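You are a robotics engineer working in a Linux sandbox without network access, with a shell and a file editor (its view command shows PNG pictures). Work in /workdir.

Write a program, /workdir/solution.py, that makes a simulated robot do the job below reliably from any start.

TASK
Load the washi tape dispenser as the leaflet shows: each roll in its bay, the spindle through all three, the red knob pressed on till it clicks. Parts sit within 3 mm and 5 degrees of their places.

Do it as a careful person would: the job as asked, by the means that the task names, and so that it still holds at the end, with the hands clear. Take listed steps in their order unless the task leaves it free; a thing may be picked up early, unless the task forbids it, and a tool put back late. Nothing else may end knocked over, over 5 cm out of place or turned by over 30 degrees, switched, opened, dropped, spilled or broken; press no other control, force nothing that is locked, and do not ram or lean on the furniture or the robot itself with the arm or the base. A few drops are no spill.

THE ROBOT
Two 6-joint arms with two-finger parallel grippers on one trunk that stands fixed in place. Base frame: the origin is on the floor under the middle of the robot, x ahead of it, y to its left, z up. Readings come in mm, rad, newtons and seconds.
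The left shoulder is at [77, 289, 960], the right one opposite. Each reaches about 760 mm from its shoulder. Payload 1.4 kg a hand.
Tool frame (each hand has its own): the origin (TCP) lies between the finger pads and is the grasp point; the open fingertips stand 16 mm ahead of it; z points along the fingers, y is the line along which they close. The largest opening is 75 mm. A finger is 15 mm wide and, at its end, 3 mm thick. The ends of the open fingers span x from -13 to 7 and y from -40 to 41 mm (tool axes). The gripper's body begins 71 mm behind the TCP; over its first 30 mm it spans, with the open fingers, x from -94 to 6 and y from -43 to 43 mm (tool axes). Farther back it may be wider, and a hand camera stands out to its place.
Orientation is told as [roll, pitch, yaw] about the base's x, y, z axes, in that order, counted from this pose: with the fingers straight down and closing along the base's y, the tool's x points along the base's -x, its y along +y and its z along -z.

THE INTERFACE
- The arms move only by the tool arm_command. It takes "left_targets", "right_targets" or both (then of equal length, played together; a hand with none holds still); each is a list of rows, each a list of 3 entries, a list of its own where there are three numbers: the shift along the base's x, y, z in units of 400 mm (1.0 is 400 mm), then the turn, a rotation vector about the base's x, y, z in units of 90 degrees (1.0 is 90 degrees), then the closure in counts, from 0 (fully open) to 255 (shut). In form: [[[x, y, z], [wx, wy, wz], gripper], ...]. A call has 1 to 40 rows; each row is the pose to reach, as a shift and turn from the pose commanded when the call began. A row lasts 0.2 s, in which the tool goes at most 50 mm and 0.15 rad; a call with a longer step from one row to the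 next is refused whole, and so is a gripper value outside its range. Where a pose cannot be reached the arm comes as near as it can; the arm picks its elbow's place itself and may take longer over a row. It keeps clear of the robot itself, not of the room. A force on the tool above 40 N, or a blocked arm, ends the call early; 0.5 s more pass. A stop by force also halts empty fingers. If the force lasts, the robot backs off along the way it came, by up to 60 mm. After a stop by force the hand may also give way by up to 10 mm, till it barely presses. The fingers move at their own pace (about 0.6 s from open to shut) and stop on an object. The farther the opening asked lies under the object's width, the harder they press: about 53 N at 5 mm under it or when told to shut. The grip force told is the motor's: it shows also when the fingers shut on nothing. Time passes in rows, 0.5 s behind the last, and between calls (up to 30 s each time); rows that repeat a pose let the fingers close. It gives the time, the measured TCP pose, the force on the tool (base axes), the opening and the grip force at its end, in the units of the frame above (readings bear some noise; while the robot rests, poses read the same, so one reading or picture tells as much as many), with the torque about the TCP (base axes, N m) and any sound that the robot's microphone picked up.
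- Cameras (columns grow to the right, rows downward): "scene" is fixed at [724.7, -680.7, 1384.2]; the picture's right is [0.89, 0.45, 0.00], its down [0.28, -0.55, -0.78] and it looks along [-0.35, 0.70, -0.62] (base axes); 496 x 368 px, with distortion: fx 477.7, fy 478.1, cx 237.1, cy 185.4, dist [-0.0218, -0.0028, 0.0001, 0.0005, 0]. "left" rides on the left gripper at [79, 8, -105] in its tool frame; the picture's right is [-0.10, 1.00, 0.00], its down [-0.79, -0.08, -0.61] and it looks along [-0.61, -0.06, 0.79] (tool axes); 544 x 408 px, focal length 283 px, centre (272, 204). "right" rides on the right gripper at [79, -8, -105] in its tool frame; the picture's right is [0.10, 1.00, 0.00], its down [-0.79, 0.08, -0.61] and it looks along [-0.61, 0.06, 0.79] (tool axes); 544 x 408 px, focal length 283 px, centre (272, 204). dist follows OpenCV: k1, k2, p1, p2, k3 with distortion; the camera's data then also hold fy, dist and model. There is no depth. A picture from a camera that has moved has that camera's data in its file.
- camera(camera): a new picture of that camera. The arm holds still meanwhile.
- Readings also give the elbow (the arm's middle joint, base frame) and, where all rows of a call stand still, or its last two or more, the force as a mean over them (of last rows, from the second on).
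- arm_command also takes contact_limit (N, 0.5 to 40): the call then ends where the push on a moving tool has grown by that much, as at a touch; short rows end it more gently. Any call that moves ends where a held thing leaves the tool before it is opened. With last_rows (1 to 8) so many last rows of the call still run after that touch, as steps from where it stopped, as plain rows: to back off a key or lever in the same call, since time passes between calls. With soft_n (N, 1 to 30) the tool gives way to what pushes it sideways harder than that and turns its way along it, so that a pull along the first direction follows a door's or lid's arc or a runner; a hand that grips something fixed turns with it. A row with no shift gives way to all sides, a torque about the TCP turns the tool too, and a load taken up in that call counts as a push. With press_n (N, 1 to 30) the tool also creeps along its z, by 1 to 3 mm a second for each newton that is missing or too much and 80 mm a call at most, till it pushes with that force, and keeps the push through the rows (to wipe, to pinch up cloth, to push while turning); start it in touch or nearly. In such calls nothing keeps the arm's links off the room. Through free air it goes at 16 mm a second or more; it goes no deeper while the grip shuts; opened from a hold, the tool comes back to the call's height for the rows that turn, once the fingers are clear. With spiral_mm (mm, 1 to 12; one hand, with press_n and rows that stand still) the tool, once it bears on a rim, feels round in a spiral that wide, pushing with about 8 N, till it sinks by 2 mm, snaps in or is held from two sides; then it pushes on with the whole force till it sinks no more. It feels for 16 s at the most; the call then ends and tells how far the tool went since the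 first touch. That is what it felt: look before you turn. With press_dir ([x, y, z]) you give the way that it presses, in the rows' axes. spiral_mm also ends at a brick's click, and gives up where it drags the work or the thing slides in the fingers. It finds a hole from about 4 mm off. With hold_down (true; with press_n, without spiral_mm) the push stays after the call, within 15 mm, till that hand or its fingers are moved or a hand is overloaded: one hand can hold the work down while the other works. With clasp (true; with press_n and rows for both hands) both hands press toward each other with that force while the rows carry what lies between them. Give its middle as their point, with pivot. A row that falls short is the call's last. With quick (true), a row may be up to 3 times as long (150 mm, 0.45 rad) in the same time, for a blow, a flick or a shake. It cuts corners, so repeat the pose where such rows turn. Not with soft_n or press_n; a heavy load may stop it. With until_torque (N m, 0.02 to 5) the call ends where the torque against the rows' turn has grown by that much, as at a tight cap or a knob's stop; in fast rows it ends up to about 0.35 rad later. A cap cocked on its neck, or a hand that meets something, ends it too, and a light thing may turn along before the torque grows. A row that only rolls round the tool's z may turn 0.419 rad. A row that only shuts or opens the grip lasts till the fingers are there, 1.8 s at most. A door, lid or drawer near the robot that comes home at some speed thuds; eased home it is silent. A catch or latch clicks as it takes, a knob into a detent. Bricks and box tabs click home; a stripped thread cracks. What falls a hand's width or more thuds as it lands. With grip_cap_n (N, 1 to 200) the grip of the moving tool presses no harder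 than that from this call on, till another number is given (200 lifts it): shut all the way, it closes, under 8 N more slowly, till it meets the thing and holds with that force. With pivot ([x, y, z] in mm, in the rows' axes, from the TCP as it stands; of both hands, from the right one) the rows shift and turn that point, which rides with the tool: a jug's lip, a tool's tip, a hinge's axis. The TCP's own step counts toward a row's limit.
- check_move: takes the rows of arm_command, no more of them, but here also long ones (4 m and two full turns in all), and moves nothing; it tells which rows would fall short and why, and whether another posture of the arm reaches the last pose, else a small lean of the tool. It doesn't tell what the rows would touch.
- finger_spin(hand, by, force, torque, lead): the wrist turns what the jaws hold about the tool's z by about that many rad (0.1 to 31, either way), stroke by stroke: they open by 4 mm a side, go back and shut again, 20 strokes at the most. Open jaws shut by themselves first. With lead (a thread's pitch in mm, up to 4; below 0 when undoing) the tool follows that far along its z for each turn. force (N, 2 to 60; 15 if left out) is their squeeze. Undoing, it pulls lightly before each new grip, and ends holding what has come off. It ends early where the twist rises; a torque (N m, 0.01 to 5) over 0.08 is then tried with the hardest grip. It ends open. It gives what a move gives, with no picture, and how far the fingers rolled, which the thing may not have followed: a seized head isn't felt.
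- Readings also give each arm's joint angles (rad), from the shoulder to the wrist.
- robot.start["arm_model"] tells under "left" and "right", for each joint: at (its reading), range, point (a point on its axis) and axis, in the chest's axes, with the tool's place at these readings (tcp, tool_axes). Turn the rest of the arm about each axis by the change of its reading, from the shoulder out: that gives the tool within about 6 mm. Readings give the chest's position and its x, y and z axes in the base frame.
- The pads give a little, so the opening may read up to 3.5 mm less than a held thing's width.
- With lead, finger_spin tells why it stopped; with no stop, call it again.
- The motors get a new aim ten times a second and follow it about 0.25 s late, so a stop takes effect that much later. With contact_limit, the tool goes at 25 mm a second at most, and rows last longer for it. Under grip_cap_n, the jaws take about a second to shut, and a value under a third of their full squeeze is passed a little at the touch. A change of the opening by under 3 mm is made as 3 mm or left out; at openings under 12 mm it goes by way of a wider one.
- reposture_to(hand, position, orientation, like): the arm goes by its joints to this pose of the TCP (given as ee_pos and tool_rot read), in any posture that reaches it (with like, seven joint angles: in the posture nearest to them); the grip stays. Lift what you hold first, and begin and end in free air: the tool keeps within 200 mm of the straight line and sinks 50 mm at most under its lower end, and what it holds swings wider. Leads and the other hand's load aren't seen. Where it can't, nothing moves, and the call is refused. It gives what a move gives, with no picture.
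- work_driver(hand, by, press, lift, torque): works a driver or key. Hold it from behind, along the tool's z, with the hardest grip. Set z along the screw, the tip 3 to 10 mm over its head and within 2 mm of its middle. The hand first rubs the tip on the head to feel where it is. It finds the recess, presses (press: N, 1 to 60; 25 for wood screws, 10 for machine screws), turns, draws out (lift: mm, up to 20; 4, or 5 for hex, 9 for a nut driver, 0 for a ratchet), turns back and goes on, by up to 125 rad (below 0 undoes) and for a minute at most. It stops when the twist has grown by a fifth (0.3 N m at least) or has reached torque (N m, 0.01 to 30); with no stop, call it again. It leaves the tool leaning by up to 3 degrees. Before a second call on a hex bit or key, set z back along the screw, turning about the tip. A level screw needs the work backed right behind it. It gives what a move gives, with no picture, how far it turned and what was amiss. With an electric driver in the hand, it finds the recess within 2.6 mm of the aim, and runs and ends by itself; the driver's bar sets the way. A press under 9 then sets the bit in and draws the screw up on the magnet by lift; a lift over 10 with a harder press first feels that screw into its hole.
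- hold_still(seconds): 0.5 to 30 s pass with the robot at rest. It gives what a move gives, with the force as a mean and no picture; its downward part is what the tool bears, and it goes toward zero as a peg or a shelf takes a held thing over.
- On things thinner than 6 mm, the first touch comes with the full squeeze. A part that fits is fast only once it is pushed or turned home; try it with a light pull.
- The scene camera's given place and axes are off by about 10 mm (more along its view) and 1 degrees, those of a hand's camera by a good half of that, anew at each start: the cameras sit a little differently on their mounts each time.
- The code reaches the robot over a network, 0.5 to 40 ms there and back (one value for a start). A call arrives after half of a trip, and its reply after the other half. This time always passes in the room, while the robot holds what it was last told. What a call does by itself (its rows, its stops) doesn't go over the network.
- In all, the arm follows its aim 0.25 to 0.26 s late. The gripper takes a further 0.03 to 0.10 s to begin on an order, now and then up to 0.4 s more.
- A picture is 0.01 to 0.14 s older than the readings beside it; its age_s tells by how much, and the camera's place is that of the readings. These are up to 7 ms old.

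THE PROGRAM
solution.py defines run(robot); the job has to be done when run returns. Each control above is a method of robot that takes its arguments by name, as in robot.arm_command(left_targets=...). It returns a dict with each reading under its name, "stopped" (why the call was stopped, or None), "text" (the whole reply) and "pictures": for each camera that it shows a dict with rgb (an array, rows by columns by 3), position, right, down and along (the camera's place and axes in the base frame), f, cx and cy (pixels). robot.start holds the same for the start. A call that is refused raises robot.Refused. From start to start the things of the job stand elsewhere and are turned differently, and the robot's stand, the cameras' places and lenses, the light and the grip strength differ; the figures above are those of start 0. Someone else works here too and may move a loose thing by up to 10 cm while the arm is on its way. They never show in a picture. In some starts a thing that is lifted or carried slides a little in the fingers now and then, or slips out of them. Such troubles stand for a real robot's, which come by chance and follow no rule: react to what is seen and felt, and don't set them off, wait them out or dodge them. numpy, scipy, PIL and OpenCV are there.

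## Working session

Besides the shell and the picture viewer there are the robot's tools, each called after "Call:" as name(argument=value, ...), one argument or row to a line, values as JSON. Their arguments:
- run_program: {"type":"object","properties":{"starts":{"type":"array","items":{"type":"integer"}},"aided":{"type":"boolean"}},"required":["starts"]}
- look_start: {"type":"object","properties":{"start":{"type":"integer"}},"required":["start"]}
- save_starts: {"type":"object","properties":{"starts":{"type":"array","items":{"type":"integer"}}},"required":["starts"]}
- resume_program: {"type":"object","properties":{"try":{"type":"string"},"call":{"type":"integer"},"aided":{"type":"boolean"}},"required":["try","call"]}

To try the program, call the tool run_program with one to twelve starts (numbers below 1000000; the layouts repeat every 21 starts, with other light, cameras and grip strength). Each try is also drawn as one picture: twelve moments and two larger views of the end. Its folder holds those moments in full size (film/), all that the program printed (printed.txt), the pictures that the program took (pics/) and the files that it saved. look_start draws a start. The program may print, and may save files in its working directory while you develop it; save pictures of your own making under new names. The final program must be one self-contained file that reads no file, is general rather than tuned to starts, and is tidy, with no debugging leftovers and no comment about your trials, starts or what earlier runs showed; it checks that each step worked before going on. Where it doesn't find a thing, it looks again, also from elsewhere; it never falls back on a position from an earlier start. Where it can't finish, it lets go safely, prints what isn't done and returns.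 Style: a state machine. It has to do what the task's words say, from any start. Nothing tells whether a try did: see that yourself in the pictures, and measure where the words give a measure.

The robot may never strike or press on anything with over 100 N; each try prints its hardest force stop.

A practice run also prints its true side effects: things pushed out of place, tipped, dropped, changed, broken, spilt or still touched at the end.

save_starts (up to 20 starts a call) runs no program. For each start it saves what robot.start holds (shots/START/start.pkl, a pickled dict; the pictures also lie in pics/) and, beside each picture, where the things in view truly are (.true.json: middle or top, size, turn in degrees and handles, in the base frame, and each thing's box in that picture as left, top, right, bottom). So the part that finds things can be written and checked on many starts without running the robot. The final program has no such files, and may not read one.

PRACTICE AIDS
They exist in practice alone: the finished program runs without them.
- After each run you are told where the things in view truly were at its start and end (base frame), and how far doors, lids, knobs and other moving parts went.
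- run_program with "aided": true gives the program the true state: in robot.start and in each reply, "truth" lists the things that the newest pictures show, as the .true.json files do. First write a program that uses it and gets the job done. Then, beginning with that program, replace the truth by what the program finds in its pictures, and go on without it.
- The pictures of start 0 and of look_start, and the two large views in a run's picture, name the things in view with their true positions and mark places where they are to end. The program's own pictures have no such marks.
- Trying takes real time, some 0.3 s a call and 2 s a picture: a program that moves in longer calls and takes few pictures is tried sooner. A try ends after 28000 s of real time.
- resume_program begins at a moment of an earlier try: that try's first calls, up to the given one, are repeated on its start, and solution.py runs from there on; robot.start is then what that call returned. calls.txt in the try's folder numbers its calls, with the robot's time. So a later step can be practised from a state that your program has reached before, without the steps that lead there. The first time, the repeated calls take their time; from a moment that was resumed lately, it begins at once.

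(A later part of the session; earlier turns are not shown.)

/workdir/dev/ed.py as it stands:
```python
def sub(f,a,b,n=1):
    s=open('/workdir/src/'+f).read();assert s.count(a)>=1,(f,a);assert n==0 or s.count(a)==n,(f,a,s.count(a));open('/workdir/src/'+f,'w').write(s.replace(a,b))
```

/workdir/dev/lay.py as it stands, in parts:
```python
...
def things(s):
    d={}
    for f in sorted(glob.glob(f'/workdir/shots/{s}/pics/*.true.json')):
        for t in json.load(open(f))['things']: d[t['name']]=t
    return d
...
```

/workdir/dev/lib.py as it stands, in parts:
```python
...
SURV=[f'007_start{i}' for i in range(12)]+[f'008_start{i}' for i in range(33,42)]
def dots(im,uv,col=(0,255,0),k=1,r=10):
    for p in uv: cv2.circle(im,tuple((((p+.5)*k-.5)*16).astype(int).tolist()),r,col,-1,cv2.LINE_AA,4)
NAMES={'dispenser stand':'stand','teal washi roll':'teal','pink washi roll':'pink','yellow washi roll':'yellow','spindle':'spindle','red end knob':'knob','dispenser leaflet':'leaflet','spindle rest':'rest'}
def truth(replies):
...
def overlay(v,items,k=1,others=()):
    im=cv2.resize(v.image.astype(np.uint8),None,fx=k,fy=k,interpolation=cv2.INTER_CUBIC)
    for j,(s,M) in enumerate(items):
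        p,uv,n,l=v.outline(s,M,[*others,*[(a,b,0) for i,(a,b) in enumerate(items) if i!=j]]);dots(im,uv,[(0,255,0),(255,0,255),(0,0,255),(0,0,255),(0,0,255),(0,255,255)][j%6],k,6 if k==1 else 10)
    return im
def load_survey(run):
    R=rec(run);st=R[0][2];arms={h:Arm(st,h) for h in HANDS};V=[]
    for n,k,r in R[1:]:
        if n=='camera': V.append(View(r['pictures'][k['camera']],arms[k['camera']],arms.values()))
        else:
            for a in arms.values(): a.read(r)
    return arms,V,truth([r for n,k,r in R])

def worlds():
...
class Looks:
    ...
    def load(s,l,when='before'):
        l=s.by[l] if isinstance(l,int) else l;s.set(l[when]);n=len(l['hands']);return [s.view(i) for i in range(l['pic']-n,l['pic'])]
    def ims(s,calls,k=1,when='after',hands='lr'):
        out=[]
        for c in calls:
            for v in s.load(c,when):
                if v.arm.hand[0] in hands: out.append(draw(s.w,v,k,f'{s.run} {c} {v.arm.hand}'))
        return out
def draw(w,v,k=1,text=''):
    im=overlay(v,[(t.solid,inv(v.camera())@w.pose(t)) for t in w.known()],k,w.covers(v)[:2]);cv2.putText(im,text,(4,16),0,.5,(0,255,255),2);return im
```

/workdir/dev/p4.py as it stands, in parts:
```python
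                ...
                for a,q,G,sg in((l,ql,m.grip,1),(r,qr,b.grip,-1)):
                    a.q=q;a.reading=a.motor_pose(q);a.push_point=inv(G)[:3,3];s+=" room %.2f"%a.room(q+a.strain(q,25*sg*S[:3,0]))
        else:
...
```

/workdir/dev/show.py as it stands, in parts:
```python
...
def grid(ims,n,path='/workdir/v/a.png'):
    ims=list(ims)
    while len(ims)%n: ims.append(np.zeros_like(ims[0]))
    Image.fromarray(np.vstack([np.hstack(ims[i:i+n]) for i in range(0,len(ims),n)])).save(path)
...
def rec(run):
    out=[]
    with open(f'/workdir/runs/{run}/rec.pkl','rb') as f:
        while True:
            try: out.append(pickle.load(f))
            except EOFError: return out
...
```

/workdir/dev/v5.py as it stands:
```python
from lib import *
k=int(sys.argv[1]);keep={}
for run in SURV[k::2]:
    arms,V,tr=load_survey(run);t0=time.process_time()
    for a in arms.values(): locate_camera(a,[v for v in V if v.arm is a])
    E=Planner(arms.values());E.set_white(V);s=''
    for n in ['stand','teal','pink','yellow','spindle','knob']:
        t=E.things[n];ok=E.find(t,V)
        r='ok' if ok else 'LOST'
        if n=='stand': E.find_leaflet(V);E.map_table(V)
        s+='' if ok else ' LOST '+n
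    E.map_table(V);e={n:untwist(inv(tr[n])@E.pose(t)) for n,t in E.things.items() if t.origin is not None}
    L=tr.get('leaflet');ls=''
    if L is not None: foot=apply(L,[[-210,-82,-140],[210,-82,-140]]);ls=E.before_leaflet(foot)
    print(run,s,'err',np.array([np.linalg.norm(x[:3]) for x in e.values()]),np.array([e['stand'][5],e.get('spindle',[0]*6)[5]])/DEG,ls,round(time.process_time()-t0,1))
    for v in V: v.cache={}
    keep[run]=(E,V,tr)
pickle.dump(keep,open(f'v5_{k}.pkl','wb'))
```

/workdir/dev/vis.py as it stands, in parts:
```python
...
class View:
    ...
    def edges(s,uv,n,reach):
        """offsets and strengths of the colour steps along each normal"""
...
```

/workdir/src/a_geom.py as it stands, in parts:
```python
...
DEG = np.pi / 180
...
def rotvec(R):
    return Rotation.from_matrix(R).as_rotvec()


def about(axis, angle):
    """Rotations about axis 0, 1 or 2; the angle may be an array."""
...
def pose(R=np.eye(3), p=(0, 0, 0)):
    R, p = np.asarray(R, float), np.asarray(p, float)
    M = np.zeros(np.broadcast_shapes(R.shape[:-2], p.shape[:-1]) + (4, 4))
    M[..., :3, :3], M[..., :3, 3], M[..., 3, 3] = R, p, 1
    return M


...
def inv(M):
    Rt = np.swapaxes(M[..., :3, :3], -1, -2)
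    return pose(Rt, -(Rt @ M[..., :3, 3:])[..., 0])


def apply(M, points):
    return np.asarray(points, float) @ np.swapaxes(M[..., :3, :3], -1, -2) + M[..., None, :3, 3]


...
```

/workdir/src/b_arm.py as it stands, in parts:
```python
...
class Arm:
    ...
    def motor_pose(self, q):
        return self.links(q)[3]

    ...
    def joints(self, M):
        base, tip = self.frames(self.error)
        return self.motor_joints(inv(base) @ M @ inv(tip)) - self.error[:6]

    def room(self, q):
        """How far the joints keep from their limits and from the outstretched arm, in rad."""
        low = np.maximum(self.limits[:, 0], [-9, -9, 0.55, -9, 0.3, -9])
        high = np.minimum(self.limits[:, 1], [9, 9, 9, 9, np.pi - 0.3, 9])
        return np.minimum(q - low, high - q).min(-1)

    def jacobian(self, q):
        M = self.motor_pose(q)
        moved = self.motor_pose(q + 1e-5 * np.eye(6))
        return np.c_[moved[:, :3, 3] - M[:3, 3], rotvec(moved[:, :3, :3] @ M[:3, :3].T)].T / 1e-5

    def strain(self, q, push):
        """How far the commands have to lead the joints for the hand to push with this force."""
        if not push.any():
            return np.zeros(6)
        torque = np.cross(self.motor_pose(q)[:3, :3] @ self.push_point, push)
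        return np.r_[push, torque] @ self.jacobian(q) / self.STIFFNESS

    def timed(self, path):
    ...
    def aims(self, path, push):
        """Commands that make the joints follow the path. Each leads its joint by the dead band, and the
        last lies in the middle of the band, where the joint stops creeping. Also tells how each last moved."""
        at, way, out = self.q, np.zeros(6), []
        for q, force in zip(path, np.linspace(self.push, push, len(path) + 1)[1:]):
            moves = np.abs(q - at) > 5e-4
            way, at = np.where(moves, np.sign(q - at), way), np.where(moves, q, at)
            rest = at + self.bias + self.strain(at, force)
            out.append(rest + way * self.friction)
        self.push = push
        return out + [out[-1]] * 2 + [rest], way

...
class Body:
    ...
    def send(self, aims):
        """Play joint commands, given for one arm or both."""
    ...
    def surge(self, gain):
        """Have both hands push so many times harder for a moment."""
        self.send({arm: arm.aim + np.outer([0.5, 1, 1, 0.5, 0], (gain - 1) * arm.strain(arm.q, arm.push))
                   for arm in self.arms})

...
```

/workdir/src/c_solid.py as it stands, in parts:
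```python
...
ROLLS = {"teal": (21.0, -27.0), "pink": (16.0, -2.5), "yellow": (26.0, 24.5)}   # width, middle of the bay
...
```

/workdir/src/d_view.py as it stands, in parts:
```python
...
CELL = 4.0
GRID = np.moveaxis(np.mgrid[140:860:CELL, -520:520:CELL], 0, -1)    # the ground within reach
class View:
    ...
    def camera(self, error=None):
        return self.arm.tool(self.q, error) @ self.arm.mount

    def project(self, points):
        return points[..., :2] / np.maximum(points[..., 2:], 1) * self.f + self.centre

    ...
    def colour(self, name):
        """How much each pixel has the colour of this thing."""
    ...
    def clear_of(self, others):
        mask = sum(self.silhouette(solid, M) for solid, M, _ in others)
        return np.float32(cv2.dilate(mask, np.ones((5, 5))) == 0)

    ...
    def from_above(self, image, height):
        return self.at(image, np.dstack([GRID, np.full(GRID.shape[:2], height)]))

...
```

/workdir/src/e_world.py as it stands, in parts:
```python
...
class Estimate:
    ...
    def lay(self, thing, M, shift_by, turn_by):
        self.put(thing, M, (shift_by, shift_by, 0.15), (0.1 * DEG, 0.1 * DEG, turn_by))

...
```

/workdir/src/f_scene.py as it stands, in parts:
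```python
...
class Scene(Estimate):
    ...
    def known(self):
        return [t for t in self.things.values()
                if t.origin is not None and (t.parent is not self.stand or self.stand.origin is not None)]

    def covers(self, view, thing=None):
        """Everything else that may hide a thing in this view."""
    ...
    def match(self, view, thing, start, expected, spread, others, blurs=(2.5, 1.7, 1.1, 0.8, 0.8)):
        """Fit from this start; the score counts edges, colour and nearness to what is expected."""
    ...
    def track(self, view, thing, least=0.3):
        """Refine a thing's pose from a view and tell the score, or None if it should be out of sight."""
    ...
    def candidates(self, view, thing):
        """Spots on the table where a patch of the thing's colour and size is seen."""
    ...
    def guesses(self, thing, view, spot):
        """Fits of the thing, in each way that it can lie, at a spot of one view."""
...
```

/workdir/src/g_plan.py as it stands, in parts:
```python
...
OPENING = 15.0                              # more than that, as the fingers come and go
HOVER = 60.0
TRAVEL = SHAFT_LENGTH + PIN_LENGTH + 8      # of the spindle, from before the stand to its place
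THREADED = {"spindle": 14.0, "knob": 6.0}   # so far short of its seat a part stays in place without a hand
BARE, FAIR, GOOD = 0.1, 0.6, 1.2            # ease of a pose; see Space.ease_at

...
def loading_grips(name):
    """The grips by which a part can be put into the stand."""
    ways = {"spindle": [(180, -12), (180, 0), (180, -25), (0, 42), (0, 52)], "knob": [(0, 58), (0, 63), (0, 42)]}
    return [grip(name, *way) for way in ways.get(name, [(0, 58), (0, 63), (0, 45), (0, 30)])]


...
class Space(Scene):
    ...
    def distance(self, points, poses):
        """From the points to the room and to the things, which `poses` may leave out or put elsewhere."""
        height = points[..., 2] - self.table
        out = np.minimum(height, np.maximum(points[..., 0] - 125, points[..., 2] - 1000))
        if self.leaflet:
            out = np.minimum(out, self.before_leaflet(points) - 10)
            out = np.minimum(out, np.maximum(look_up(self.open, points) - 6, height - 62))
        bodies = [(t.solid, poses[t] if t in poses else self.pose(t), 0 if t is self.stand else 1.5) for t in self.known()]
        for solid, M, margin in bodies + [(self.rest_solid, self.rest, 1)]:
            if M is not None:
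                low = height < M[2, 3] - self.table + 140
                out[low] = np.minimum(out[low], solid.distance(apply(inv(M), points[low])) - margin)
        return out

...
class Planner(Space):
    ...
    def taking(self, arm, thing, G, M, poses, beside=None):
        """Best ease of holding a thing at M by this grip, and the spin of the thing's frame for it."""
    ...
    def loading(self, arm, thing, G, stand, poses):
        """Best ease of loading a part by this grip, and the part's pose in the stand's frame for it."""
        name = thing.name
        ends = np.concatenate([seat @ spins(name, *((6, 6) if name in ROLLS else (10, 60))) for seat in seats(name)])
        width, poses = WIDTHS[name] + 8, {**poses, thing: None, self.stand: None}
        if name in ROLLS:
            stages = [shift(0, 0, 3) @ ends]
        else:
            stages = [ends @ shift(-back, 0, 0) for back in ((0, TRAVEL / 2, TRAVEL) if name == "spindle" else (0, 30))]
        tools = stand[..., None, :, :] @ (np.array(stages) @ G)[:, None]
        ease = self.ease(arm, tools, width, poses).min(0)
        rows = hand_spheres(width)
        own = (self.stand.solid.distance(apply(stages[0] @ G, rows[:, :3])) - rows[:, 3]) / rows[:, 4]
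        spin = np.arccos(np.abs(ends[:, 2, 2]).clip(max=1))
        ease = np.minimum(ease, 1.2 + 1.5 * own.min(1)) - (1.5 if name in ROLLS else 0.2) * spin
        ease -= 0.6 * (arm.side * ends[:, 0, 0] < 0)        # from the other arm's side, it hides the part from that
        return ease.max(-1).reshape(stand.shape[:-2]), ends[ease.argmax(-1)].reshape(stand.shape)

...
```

```bash
cd /workdir/dev; export OMP_NUM_THREADS=1 OPENBLAS_NUM_THREADS=1; (python v5.py 0 > o1 & python v5.py 1 > o2; wait); cat o1 o2; (python p4.py 'range(0,21,2)' > o1 & python p4.py 'range(1,21,2)' > o2; wait); cat o1 o2 | sort -n
```

```text
007_start0  err [4.9 4.7 4.6 5.8 5.9 5.2] [-0.1  0.3] [4.7 4.7] 11.4
007_start2  err [2.4 4.7 2.4 3.8 1.9 2.3] [ 0.3 -0.3] [10.6  3.7] 13.1
007_start4  err [2.4 2.1 2.7 1.7 5.1 2.9] [-0.4 -0. ] [11.3  4.4] 12.7
007_start6  err [5.8 5.9 6.  4.9 4.7 5. ] [-0.4 -0. ] [15.5  8.6] 14.1
007_start8  err [1.8 3.2 1.5 3.1 1.8 3.3] [-0.3  0. ] [12.9 -0.9] 12.8
007_start10  err [4.6 5.4 5.3 4.8 4.7 6.3] [0.6 0.7]  13.2
008_start33  err [6.2 6.2 5.7 6.4 6.8 7.5] [-0.6 -0.4] [13.1  6.2] 12.6
008_start35  err [5.2 6.2 6.4 5.7 5.1 5.4] [0.2 0.4] [2.1 8.9] 12.8
008_start37  err [0.9 2.9 3.6 4.6 3.1 1. ] [-0.2  0. ] [6.4 6.4] 12.5
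008_start39  err [4.  4.9 4.1 5.  5.2 5.4] [-0.1  0. ] [5.7 5.7] 12.9
008_start41  err [3.9 4.9 6.8 4.2 4.3 3.9] [0.4 0.3] [3.6 3.6] 12.9
007_start1  err [6.4 6.4 5.1 6.3 7.  6.8] [-0.8  0.2] [ 4.5 -2.3] 13.7
007_start3  LOST yellow err [6.  5.1 6.2 5.6 5.1] [-0.2  0.3] [11.9 11.9] 13.2
007_start5  err [3.  2.2 2.5 2.  4.9 2.7] [-0.6 -0.2] [7.9 7.9] 12.5
007_start7  err [12.  11.7 11.7 11.2 11.1 10.9] [-0.1 -0.6] [16.5  9.6] 14.2
007_start9  err [4.6 6.6 6.2 6.4 8.  6.8] [-0.4 -3.7] [7.8 0.9] 13.2
007_start11  err [8.  7.3 7.4 8.3 8.4 7. ] [-0.   0.1] [9.  2.2] 11.5
008_start34  err [2.9 3.9 5.1 3.7 1.9 4.4] [-0.2 -0.3] [13.   6.1] 10.8
008_start36  err [10.4  9.9  9.5  9.6 10.   9.3] [ 0.3 -0.5] [16.   9.1] 11.4
008_start38  err [5.7 7.2 4.5 4.4 5.8 4.1] [-0.5 -0.9] [ 9.9 -3.9] 14.4
008_start40  err [7.2 6.7 7.2 7.5 8.9 6.7] [-0.1  0.3] [18.5  4.7] 13.3
0: (544,-86,-52) [knob l1.7 (400,-80,0)] [stand r1.7 (520,-100,-59)] tea:l0.9 pin:l0.8 yel:l1.5 spi:r2.0 kno:l2.1 back 2.0 room 0.63 room 0.59 17s
1: (507,-35,-38) [knob r1.7 (340,-20,0)] [stand r1.7 (500,-60,-59)] tea:l1.5 pin:l1.5 yel:l1.5 spi:r2.1 kno:l2.2 back 2.0 room 0.56 room 0.45 19s
2: (509,125,-50) [stand l1.7 (480,140,-50)] tea:l2.1 pin:l1.5 yel:l1.5 spi:r1.9 [knob l1.7 (500,20,0)] kno:l2.0 back 1.9 room 0.44 room 0.56 14s
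3: (590,22,-61) [knob l1.7 (300,140,0)] [stand r1.7 (520,60,-59)] tea:l0.6 pin:l1.5 [yellow r0.3 (380,100,0)] yel:l1.5 spi:r1.9 kno:l2.1 back 1.9 room 0.41 room 0.59 25s
4: (558,-26,-58) [stand r1.7 (500,0,-50)] tea:l2.2 pin:l1.5 yel:l1.1 spi:r1.9 kno:l2.1 back 2.0 room 0.41 room 0.47 8s
5: (562,-12,139) [stand r1.7 (520,-20,-149)] [stand l1.7 (520,-20,-59)] tea:l1.0 pin:l1.5 yel:l1.5 spi:r2.0 kno:l2.1 back 2.0 room 0.63 room 0.57 15s
6: (573,-170,-19) [stand r1.7 (540,-140,-59)] tea:r0.9 pin:l1.3 yel:l0.8 spi:r1.9 kno:l2.2 back 2.0 room 0.78 room 0.55 7s
7: (596,90,145) [stand r1.7 (360,220,-149)] [stand l1.7 (360,240,-59)] tea:l0.9 pin:l1.1 yel:l1.5 spi:r1.7 kno:l2.0 back 1.8 room -0.05 room 0.31 9s
8: (509,47,-55) [stand l1.7 (460,60,-59)] tea:r1.0 pin:r1.2 yel:l1.5 spi:r2.1 kno:l2.2 back 2.1 room 0.44 room 0.46 7s
9: (544,-24,-91) tea:l2.2 pin:l1.4 yel:r1.8 STUCK spindle 6s
10: (579,-94,-2) [yellow l1.7 (620,180,0)] [stand r1.7 (580,-20,-45)] [stand r1.7 (580,60,-80)] tea:l2.1 pin:l1.4 yel:l1.4 spi:r1.9 kno:l2.2 back 1.9 room 0.03 room 0.24 17s
11: (581,-43,-34) [yellow l1.7 (400,-20,0)] [stand r1.7 (500,0,-50)] tea:l2.2 pin:l1.2 yel:l1.5 spi:r1.9 kno:l2.2 back 1.9 room 0.42 room 0.51 16s
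12: (553,-65,-41) [stand r1.7 (540,-80,-59)] tea:l1.5 pin:l1.5 yel:l1.5 spi:r1.9 [knob r1.7 (440,-100,0)] kno:l2.1 back 2.0 room 0.73 room 0.50 14s
13: (547,70,40) [stand l1.7 (520,80,-30)] [stand l1.7 (500,80,-59)] tea:l0.8 pin:l1.5 yel:l1.5 spi:r1.9 kno:l2.2 back 2.0 room 0.34 room 0.50 13s
14: (539,65,-170) [yellow r1.7 (460,140,0)] [stand l1.7 (540,60,-70)] tea:l1.4 pin:l1.5 yel:l1.5 STUCK spindle 14s
15: (540,62,134) [stand l1.7 (500,60,150)] [stand l1.7 (500,80,-59)] tea:l0.8 pin:l1.5 yel:l1.5 spi:r2.0 kno:l2.2 back 2.0 room 0.37 room 0.41 13s
16: (507,16,-53) tea:l0.8 pin:l1.5 yel:l1.5 spi:r0.5 [knob r1.7 (480,-80,0)] kno:l2.1 back 2.0 room 0.50 room 0.48 8s
17: (564,-46,-87) [stand r1.7 (560,-40,-90)] tea:r1.2 pin:l1.5 yel:r2.1 spi:r2.2 kno:l2.2 back 2.0 room 0.06 room 0.33 7s
18: (552,-11,-44) [stand r1.7 (540,-20,-59)] tea:l2.2 pin:l1.5 yel:l1.5 spi:r1.9 kno:l2.2 back 1.9 room 0.59 room 0.51 7s
19: (572,42,-49) [stand l1.7 (540,0,-50)] tea:l1.5 pin:l1.5 yel:l1.5 spi:r1.8 kno:l1.7 back 1.9 room 0.53 room 0.37 7s
20: (552,0,-42) [stand r1.7 (520,0,-59)] tea:l0.9 pin:l1.5 yel:l1.5 spi:r2.0 [knob r1.7 (480,-80,0)] kno:l1.9 back 2.0 room 0.55 room 0.57 15s
```

```bash
cd /workdir/dev; export OMP_NUM_THREADS=1 OPENBLAS_NUM_THREADS=1; cat > m1.py <<'EOF'
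from lib import *
def topmap(E,V=None,k=3):
    im=np.zeros(GRID.shape[:2]+(3,),np.float32);n=0
    if V:
        s=0
        for v in V:
            c=v.from_above(v.clear_of(E.covers(v)[:2]),E.table)[...,None];im+=c*v.from_above(v.image,E.table);s=s+c
        im/=s+1e-3
    im[E.inland<0]*=.5;im[E.open<=0]=im[E.open<=0]*.5+[127,0,0]
    im=cv2.resize(im.astype(np.uint8),None,fx=k,fy=k,interpolation=cv2.INTER_NEAREST)
    def px(p): return ((p[:,:2]-GRID[0,0])/CELL*k+k/2)[:,::-1]
    for t in E.known(): dots(im,px(apply(E.pose(t),t.solid.edges[:,:3])),(0,255,0),1,8)
    return np.ascontiguousarray(im[::-1,::-1])
if __name__=='__main__':
    K={**pickle.load(open('v5_0.pkl','rb')),**pickle.load(open('v5_1.pkl','rb'))};W=worlds();ims=[]
    for k in eval(sys.argv[1]):
        run=[r for r in SURV if int(r[9:])%21==k][0];E=W[k];V=K[run][1];ims.append(topmap(K[run][0],V));sp=E.things['spindle'];r=E.arms[1]
        print(k,E.pose(sp)[:3,[0,3]].T,E.table,K[run][2]['spindle'][:3,3],[round(E.taking(r,sp,G,E.pose(sp),{t:None for t in E.known()})[0],1) for G in loading_grips('spindle')])
        E.open[:]=999;print([round(E.taking(r,sp,G,E.pose(sp),{t:None for t in E.known()})[0],1) for G in loading_grips('spindle')])
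    grid(ims,2)
EOF
python m1.py 9,14,10,17
```

```text
9 [[   0.3    1.    -0.1]
 [ 475.1 -242.3  756. ]] 742.0322566531427 [ 474.2 -241.5  764. ] [np.float64(-1.6), np.float64(-1.0), np.float64(-0.6), np.float64(-0.7), np.float64(-1.2)]
[np.float64(2.0), np.float64(1.3), np.float64(2.0), np.float64(2.1), np.float64(1.9)]
14 [[  -0.1    1.    -0. ]
 [ 537.9 -189.7  759.2]] 735.2455594514877 [ 536.  -189.9  764. ] [np.float64(-1.6), np.float64(-0.6), np.float64(-1.6), np.float64(-2.4), np.float64(-1.6)]
[np.float64(2.1), np.float64(2.1), np.float64(2.1), np.float64(2.1), np.float64(1.9)]
10 [[  0.3   0.9  -0. ]
 [438.6 -30.2 768.6]] 744.5552228407666 [439.5 -29.6 764. ] [np.float64(-0.9), np.float64(-1.7), np.float64(-0.6), np.float64(2.1), np.float64(2.0)]
[np.float64(-0.9), np.float64(-1.7), np.float64(-0.6), np.float64(2.1), np.float64(2.0)]
17 [[  -0.2    1.    -0. ]
 [ 460.9 -134.7  767.6]] 743.6146604066723 [ 464.8 -132.3  764. ] [np.float64(2.1), np.float64(2.1), np.float64(2.1), np.float64(2.1), np.float64(1.9)]
[np.float64(2.1), np.float64(2.1), np.float64(2.1), np.float64(2.1), np.float64(1.9)]
```

View /workdir/v/a.png

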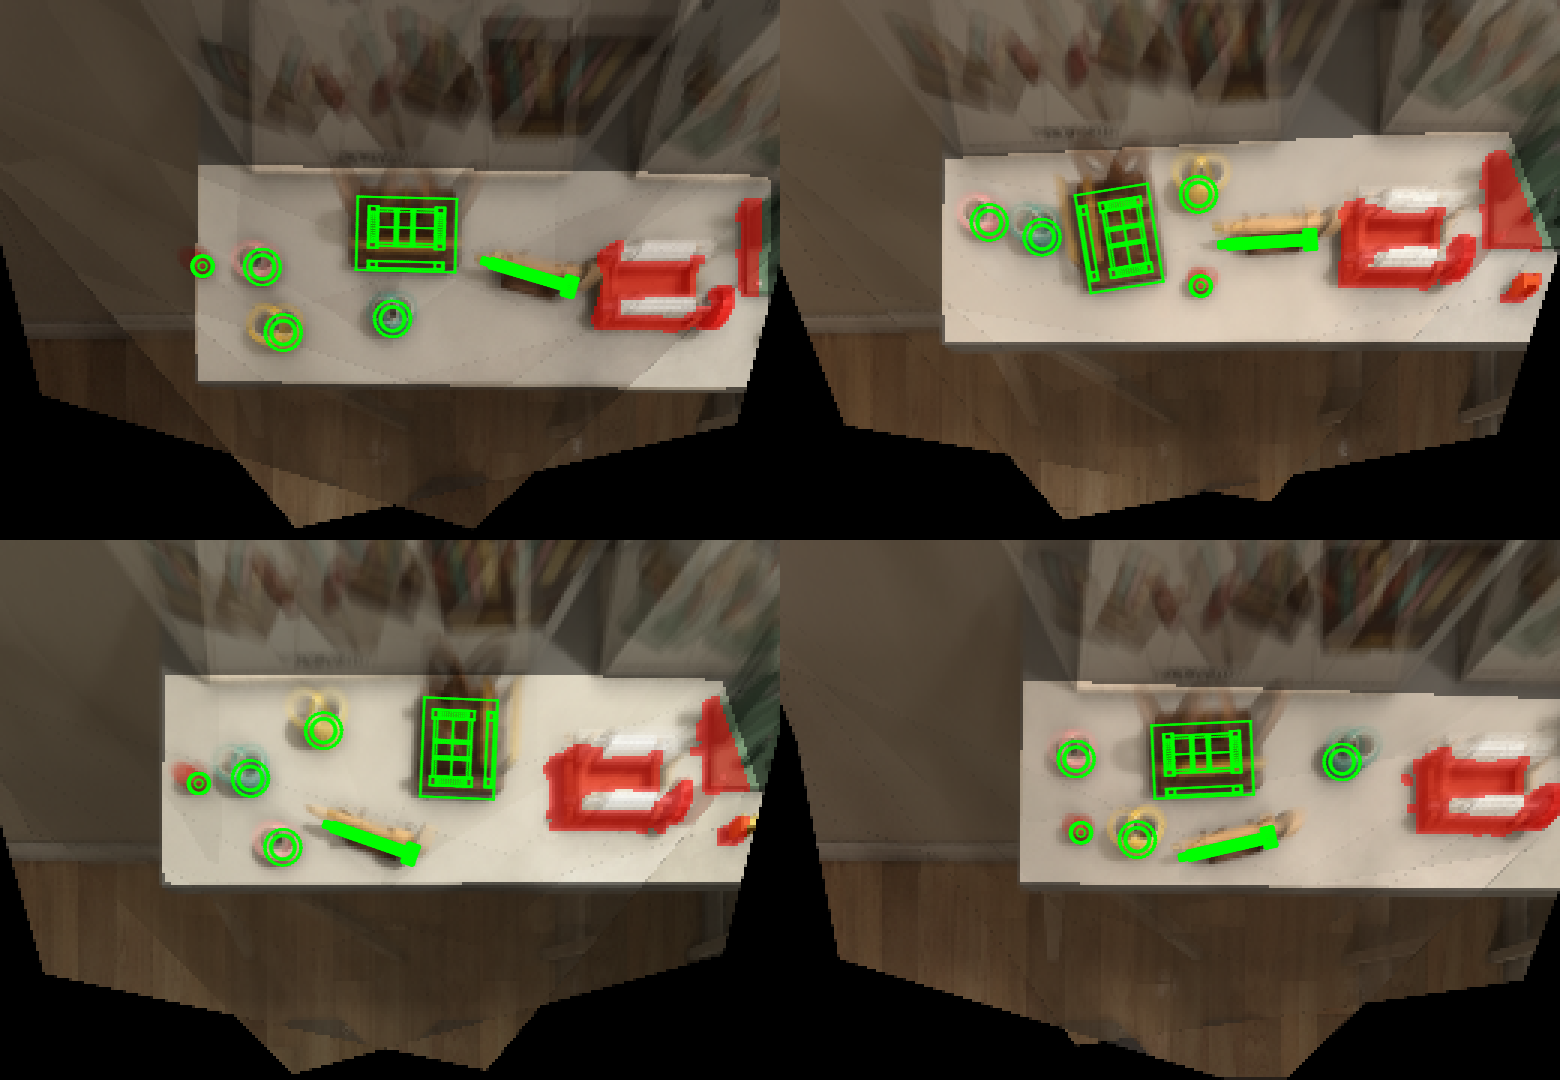

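```bash
cd /workdir/dev; export OMP_NUM_THREADS=1 OPENBLAS_NUM_THREADS=1; cat > m2.py <<'EOF'
from lib import *
ims=[]
for run in SURV:
    R=rec(run);d={}
    for n,k,r in R:
        t=r.get('truth') or []
        if isinstance(t,dict): t=t.get('things',[])
        for x in t: d[x['name']]=x
    tr=truth([r for n,k,r in R]);s=''
    for n,x in d.items():
        if n not in NAMES and 'leaflet' not in n:
            M=pose(about(2,x['yaw']*DEG),x['centre']);h=np.array(x['size'])/2
            dist={m:round(float(np.linalg.norm((np.abs(apply(inv(M),[tr[m][:3,3]])[0])-h).clip(min=0)[:2]))) for m in ['teal','pink','yellow','spindle','knob']}
            if min(dist.values())<150: s+=f" {n} {x['size']} "+str({m:v for m,v in dist.items() if v<150})
    print(int(run[9:])%21,s)
for run in('007_start9','008_start35'):
    arms,V,tr=load_survey(run)
    for v in V[1:4:2]:
        c=v.project(apply(inv(v.camera()),[tr['spindle'][:3,3]]))[0]
        ims.append(cv2.resize(cv2.getRectSubPix(v.image,(200,140),tuple(map(float,c))),None,fx=4,fy=4,interpolation=cv2.INTER_CUBIC).clip(0,255).astype(np.uint8))
grid(ims,2)
EOF
python m2.py
```

```text
0  red-wheeled roller [44.0, 44.0, 147.0] {'spindle': 114}
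1 
2  red-wheeled roller [44.0, 44.0, 147.0] {'spindle': 104} roller rest [120.0, 92.0, 28.0] {'spindle': 63, 'knob': 108} plain fluted roller [24.0, 24.0, 125.0] {'spindle': 124}
3 
4  red-wheeled roller [44.0, 44.0, 147.0] {'spindle': 121} roller rest [120.0, 92.0, 28.0] {'spindle': 80}
5 
6 
7 
8 
9  red-wheeled roller [44.0, 44.0, 147.0] {'spindle': 90} roller rest [120.0, 92.0, 28.0] {'spindle': 38} plain fluted roller [24.0, 24.0, 125.0] {'spindle': 87}
10 
11 
12  red-wheeled roller [44.0, 44.0, 147.0] {'spindle': 146}
13 
14  red-wheeled roller [44.0, 44.0, 147.0] {'spindle': 97} roller rest [120.0, 92.0, 28.0] {'spindle': 40} plain fluted roller [24.0, 24.0, 125.0] {'spindle': 85}
15  roller rest [120.0, 92.0, 28.0] {'spindle': 143}
16 
17  roller rest [120.0, 92.0, 28.0] {'teal': 102} plain fluted roller [24.0, 24.0, 125.0] {'teal': 145}
18 
19 
20 
```

View /workdir/v/a.png

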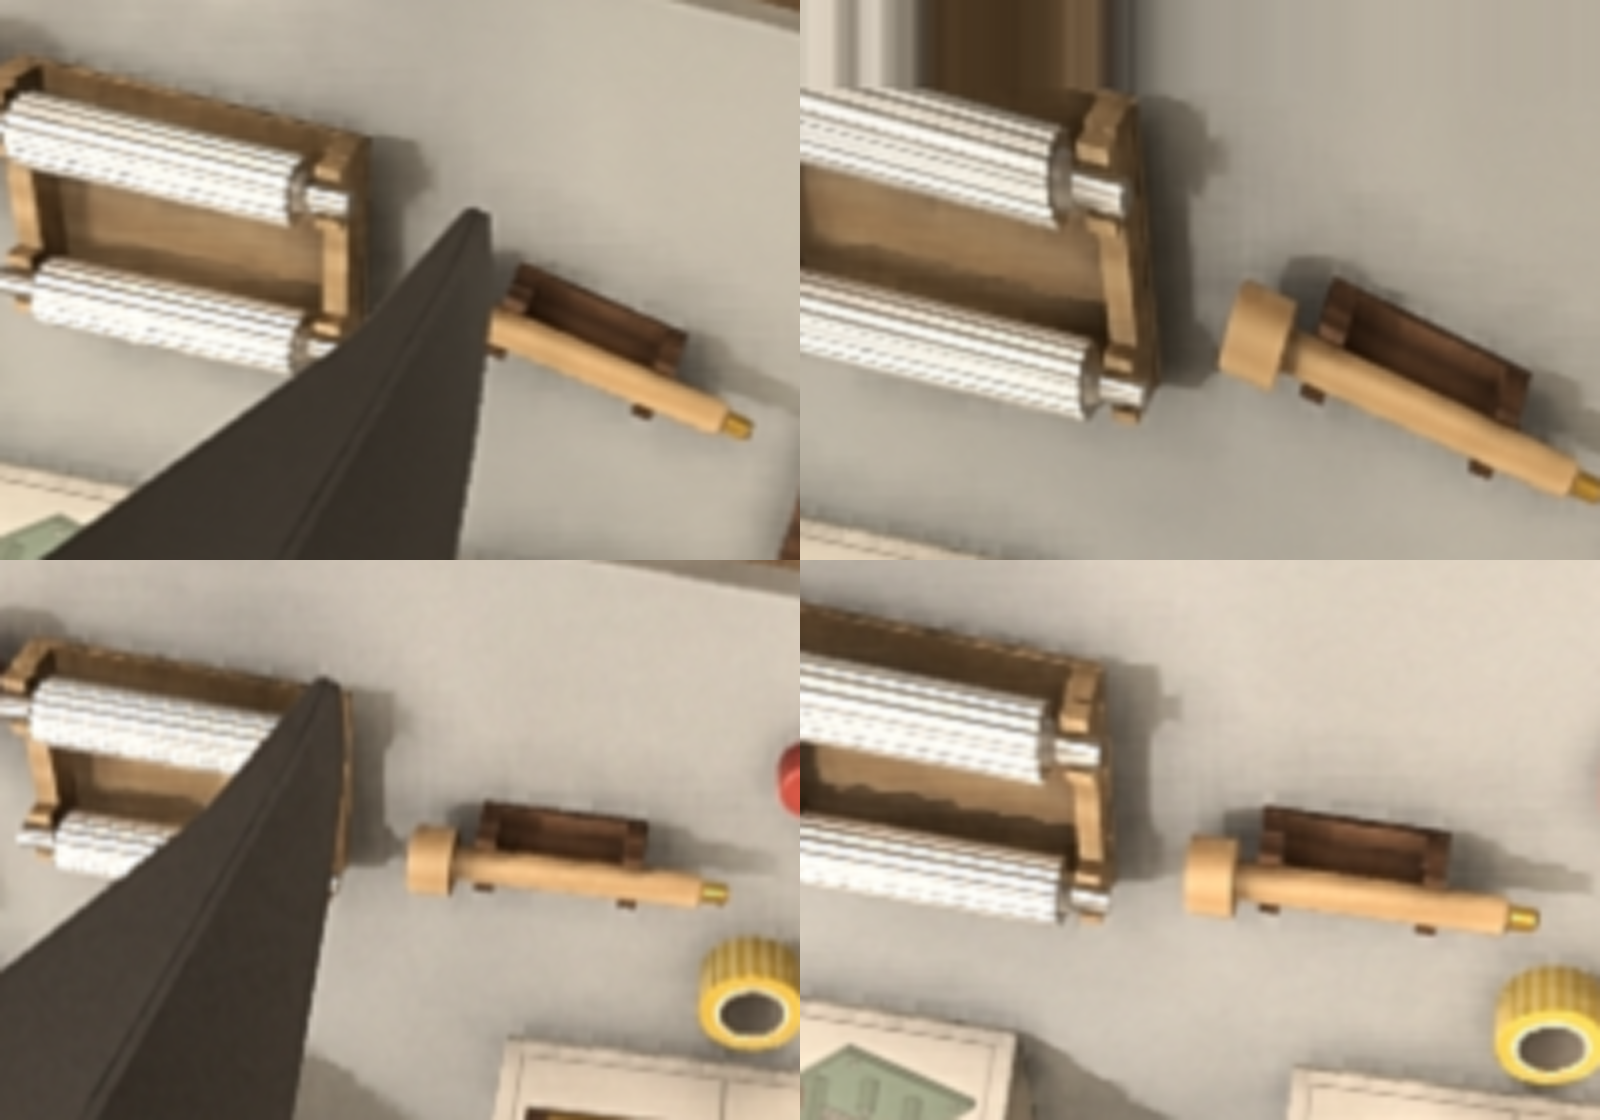

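```bash
cd /workdir/dev && grep -n "jacobian\|strain" ../src/*.py && python - <<'EOF'
from ed import sub
sub('b_arm.py','''    def jacobian(self, q):
        M = self.motor_pose(q)
        moved = self.motor_pose(q + 1e-5 * np.eye(6))
        return np.c_[moved[:, :3, 3] - M[:3, 3], rotvec(moved[:, :3, :3] @ M[:3, :3].T)].T / 1e-5

    def strain(self, q, push):
        """How far the commands have to lead the joints for the hand to push with this force."""
        if not push.any():
            return np.zeros(6)
        torque = np.cross(self.motor_pose(q)[:3, :3] @ self.push_point, push)
        return np.r_[push, torque] @ self.jacobian(q) / self.STIFFNESS
''','''    def strain(self, q, push, point):
        """How far the commands have to lead the joints for this point of the tool to push with this force."""
        places = apply(self.motor_pose(q[..., None, :] + 1e-5 * np.eye(7, 6)), [point])[..., 0, :]
        work = (places * push[..., None, :]).sum(-1)
        return (work[..., :6] - work[..., 6:]) / 1e-5 / self.STIFFNESS
''')
sub('b_arm.py','rest = at + self.bias + self.strain(at, force)','rest = at + self.bias + (self.strain(at, force, self.push_point) if force.any() else 0)')
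sub('b_arm.py','''        self.send({arm: arm.aim + np.outer([0.5, 1, 1, 0.5, 0], (gain - 1) * arm.strain(arm.q, arm.push))
                   for arm in self.arms})''','''        pulse = (gain - 1) * np.array([0.5, 1, 1, 0.5, 0])
        self.send({arm: arm.aim + np.outer(pulse, arm.strain(arm.q, arm.push, arm.push_point)) for arm in self.arms})''')
sub('g_plan.py','height - 62))','height - CLUTTER_HEIGHT))')
sub('g_plan.py','HOVER = 60.0\n','HOVER = 60.0\nCLUTTER_HEIGHT = 44.0\nPRESS = 24.0                                # N, that the knob may take\n')
sub('g_plan.py','[(180, -12), (180, 0), (180, -25), (0, 42), (0, 52)]','[(180, -12), (180, 0), (180, -25), (0, 42), (180, 12), (0, 52)]')
sub('g_plan.py','''        ease = self.ease(arm, tools, width, poses).min(0)
''','''        ease = self.ease(arm, tools, width, poses).min(0)
        if name not in ROLLS:
            q = arm.joints(tools[0])
            q += arm.strain(q, PRESS * arm.side * stand[..., None, :3, 0], inv(G)[:3, 3])
            ease = np.minimum(ease, 0.5 + arm.room(q) / 0.12)
''')
EOF
sed -i 's/a.strain(q,25\*sg\*S\[:3,0\])/a.strain(q,25*sg*S[:3,0],a.push_point)/' p4.py
export OMP_NUM_THREADS=1 OPENBLAS_NUM_THREADS=1;(python p4.py 'range(0,21,2)' > o1 & python p4.py 'range(1,21,2)' > o2; wait); cat o1 o2 | sort -n
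```

```text
../src/b_arm.py:112:    def jacobian(self, q):
../src/b_arm.py:117:    def strain(self, q, push):
../src/b_arm.py:122:        return np.r_[push, torque] @ self.jacobian(q) / self.STIFFNESS
../src/b_arm.py:138:            rest = at + self.bias + self.strain(at, force)
../src/b_arm.py:205:        self.send({arm: arm.aim + np.outer([0.5, 1, 1, 0.5, 0], (gain - 1) * arm.strain(arm.q, arm.push))
0: (544,-86,-52) tea:l0.9 pin:l0.8 yel:l1.5 spi:r1.7 [knob l1.7 (420,-100,0)] kno:l2.1 back 1.9 room 0.59 room 0.49 12s
1: (507,-35,-38) tea:l1.3 pin:l1.5 yel:l1.5 spi:r1.5 [knob r1.7 (460,-100,0)] kno:l2.1 back 1.9 room 0.34 room 0.46 11s
2: (509,125,-50) tea:l2.1 pin:l1.5 yel:l1.5 spi:r1.8 [knob r0.9 (500,20,0)] kno:l2.0 back 1.9 room 0.46 room 0.40 9s
3: (590,22,-61) [stand l1.7 (520,40,-40)] tea:l1.7 pin:l1.5 [yellow r0.3 (380,100,0)] yel:l1.5 spi:r1.5 kno:l0.8 back 1.8 room 0.32 room 0.50 18s
4: (558,-26,-58) [stand r1.7 (520,-20,-40)] tea:l2.2 pin:l1.5 yel:l1.5 spi:r1.6 kno:l2.1 back 1.9 room 0.37 room 0.63 9s
5: (562,-12,139) [stand r1.7 (520,-20,-149)] [stand l1.7 (520,-20,-50)] tea:l1.0 pin:l1.5 yel:l1.5 spi:r1.7 kno:l2.1 back 1.9 room 0.48 room 0.47 20s
6: (573,-170,-19) [stand r1.7 (560,-160,-59)] tea:r0.9 pin:l1.3 yel:l1.0 spi:r1.7 kno:l2.2 back 2.0 room 0.77 room 0.42 9s
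7: (596,90,145) [teal l1.7 (400,200,0)] [stand r1.7 (560,120,165)] [stand l1.7 (540,140,-59)] tea:l0.7 pin:l0.8 yel:l1.5 spi:r1.8 kno:l2.0 back 1.8 room 0.21 room 0.50 21s
8: (509,47,-55) [stand l1.7 (460,60,-59)] tea:r1.0 pin:r1.2 yel:l1.5 spi:r2.1 kno:l2.2 back 2.1 room 0.44 room 0.46 9s
9: (544,-24,-91) tea:l2.2 pin:l1.4 yel:r1.8 spi:r0.3 kno:l1.7 back 1.9 room 0.15 room 0.25 6s
10: (579,-94,-2) [stand r1.6 (580,-20,-80)] tea:l2.1 pin:l1.5 yel:l1.2 spi:r1.9 kno:l2.2 back 2.0 room 0.21 room 0.37 6s
11: (581,-43,-34) [yellow l1.7 (400,-40,0)] [stand r1.7 (520,-20,-40)] tea:l2.2 pin:l1.5 yel:l1.5 spi:r1.6 kno:l2.2 back 1.8 room 0.38 room 0.62 18s
12: (553,-65,-41) [stand r1.7 (540,-60,-50)] tea:l1.5 pin:l1.5 yel:l1.5 spi:r1.8 [knob r1.7 (460,-80,0)] kno:l2.1 back 1.9 room 0.59 room 0.45 17s
13: (547,70,40) [stand l1.7 (480,80,-40)] tea:l0.8 pin:l1.5 yel:l1.5 spi:r1.7 kno:l2.2 back 1.9 room 0.27 room 0.50 8s
14: (539,65,-170) [yellow r1.7 (460,140,0)] [stand l1.7 (540,60,-70)] tea:l1.4 pin:l1.5 yel:l1.5 spi:r1.4 kno:l1.9 back 2.0 room 0.23 room 0.46 12s
15: (540,62,134) [stand l1.7 (500,60,150)] [stand l1.7 (500,80,-59)] tea:l0.8 pin:l1.5 yel:l1.5 spi:r2.0 kno:l2.2 back 2.0 room 0.37 room 0.41 15s
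16: (507,16,-53) tea:l0.8 pin:l1.5 yel:l1.5 spi:r1.9 [knob r1.7 (480,-80,0)] kno:l2.1 back 2.0 room 0.50 room 0.48 9s
17: (564,-46,-87) [stand r1.7 (560,-40,-90)] tea:r1.2 pin:l1.5 yel:r2.1 spi:r2.2 kno:l2.0 back 2.0 room 0.19 room 0.33 7s
18: (552,-11,-44) [stand r1.7 (540,-20,-59)] tea:l2.2 pin:l1.5 yel:l1.5 spi:r1.9 kno:l2.2 back 1.9 room 0.59 room 0.51 9s
19: (572,42,-49) [stand l1.7 (540,20,-50)] tea:l1.5 pin:l1.5 yel:l1.5 spi:r1.8 kno:l1.7 back 1.8 room 0.54 room 0.41 8s
20: (552,0,-42) [stand r1.7 (540,0,-50)] tea:l0.9 pin:l1.5 yel:l1.5 spi:r1.7 [knob r1.7 (480,-60,0)] kno:l2.1 back 1.9 room 0.48 room 0.45 15s
```

```bash
cd /workdir/dev; export OMP_NUM_THREADS=1 OPENBLAS_NUM_THREADS=1; cat > m3.py <<'EOF'
from m1 import *
K={**pickle.load(open('v5_0.pkl','rb')),**pickle.load(open('v5_1.pkl','rb'))}
E,V,tr=K['007_start3'];print({n:M[:3,3] for n,M in tr.items()})
ims=[cv2.resize(topmap(E,V),(544,408))]+[draw(E,v) for v in V[:5]]
grid(ims,3)
t=E.things['yellow']
for r,v,s in sorted((c for v in V for c in E.candidates(v,t)),key=lambda c:-c[0])[:6]:
    print(round(r,2),V.index(v),s,[(round(g[0],2),g[1][:3,3]) for g in E.guesses(t,v,s)])
E.lay(t,tr['yellow'],5,.1);print([E.track(v,t,.6) for v in V])
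EOF
D=1 python m3.py
```

```text
{'stand': array([587.,  23., 740.]), 'teal': array([354. , 124. , 750.5]), 'pink': array([433., 219., 748.]), 'yellow': array([374.,  30., 753.]), 'spindle': array([ 548.9, -122.3,  764. ]), 'knob': array([448.,   3., 749.]), 'leaflet': array([652., 200., 880.]), 'rest': array([521., -80., 752.])}
0.39 0 [372.  32.] [(np.float64(0.43), array([373. ,  29.6, 748.2]))]
0.36 1 [372.  24.] [(np.float64(0.43), array([374.1,  31.1, 748.2]))]
0.32 2 [376.  28.] [(np.float64(0.5), array([376.2,  29.1, 748.2]))]
0.32 2 [380.  28.] [(np.float64(0.49), array([376.2,  29.1, 748.2]))]
0.28 3 [380.  32.] [(np.float64(0.46), array([375.8,  30.8, 748.2]))]
0.24 3 [ 796. -340.] []
[np.float64(0.42447376216793825), np.float64(0.4150791657312083), np.float64(0.4841819208486111), np.float64(0.4523750528757988), None, None]
```

View /workdir/v/a.png

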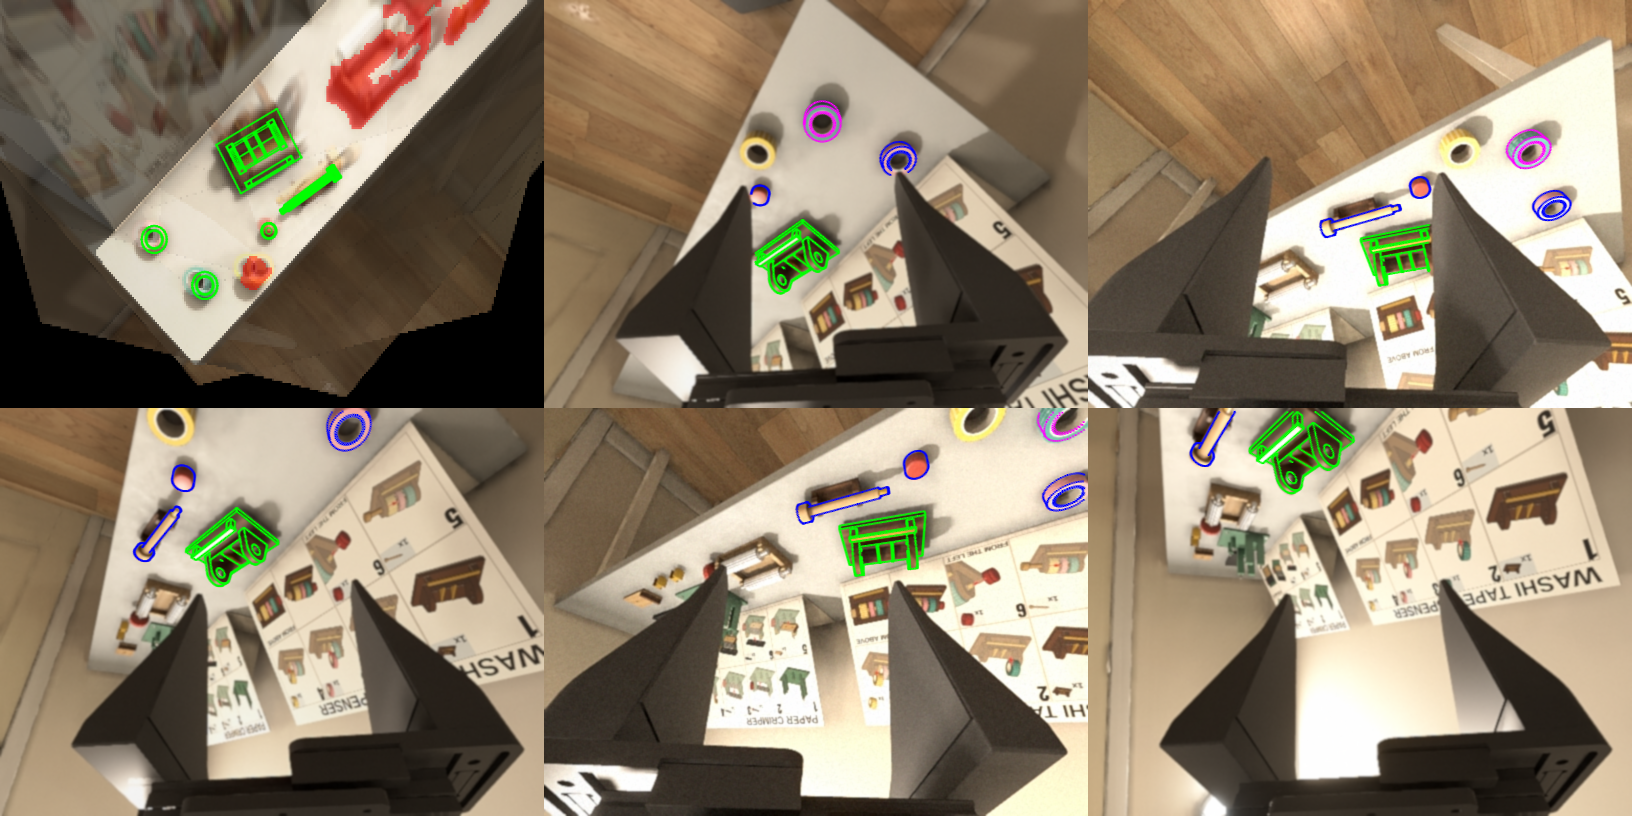

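```bash
cd /workdir/dev; export OMP_NUM_THREADS=1 OPENBLAS_NUM_THREADS=1; cat > m3.py <<'EOF'
from m1 import *
K={**pickle.load(open('v5_0.pkl','rb')),**pickle.load(open('v5_1.pkl','rb'))}
E,V,tr=K['007_start3'];t=E.things['yellow'];E.lay(t,tr['yellow'],5,.1);ims=[]
for v in V[:2]*2: E.track(v,t)
for v in V[:2]:
    M=inv(v.camera())@E.pose(t);c=v.project(M[None,:3,3])[0].astype(int);k=8;o=E.covers(v,t)
    s,fit=E.match(v,t,M,M,np.diag([1,1,1,1e-4,1e-4,1e-4]),o);print(s,fit[3])
    cut=lambda im:im[(c[1]-32)*k:(c[1]+32)*k,(c[0]-32)*k:(c[0]+32)*k]
    ims+=[cut(overlay(v,[],k)),cut(overlay(v,[(t.solid,M)],k)),cut(cv2.resize(np.uint8(255*v.colour('yellow'))[...,None].repeat(3,2),None,fx=k,fy=k))]
    print(v.arm.white,v.cache['hsv'][0][c[1]-18:c[1]+18:3,c[0]].T)
grid(ims,3)
EOF
python m3.py
```

```text
0.42289071359461944 0.4835154695135991
[226.4 214.9 195.8] [[36.9 38.3 45.5 49.3 47.3 30.6 25.4 28.  31.5 31.4 32.9 53. ]
 [ 0.4  0.5  0.5  0.5  0.2  0.2  0.3  0.3  0.3  0.3  0.2  0.2]
 [ 0.4  0.4  0.7  1.1  1.   0.3  0.2  0.2  0.2  0.3  0.3  0.9]]
0.41716052150041066 0.44358128240019284
[241.  228.6 207.2] [[ 40.9  41.   45.1  66.7  78.5 103.3  30.3  29.6  34.2  32.   31.8  65.2]
 [  0.5   0.5   0.5   0.3   0.2   0.    0.3   0.4   0.3   0.3   0.3   0.1]
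 [  0.8   0.9   1.    1.1   1.1   0.7   0.3   0.2   0.4   0.4   0.5   0.9]]
```

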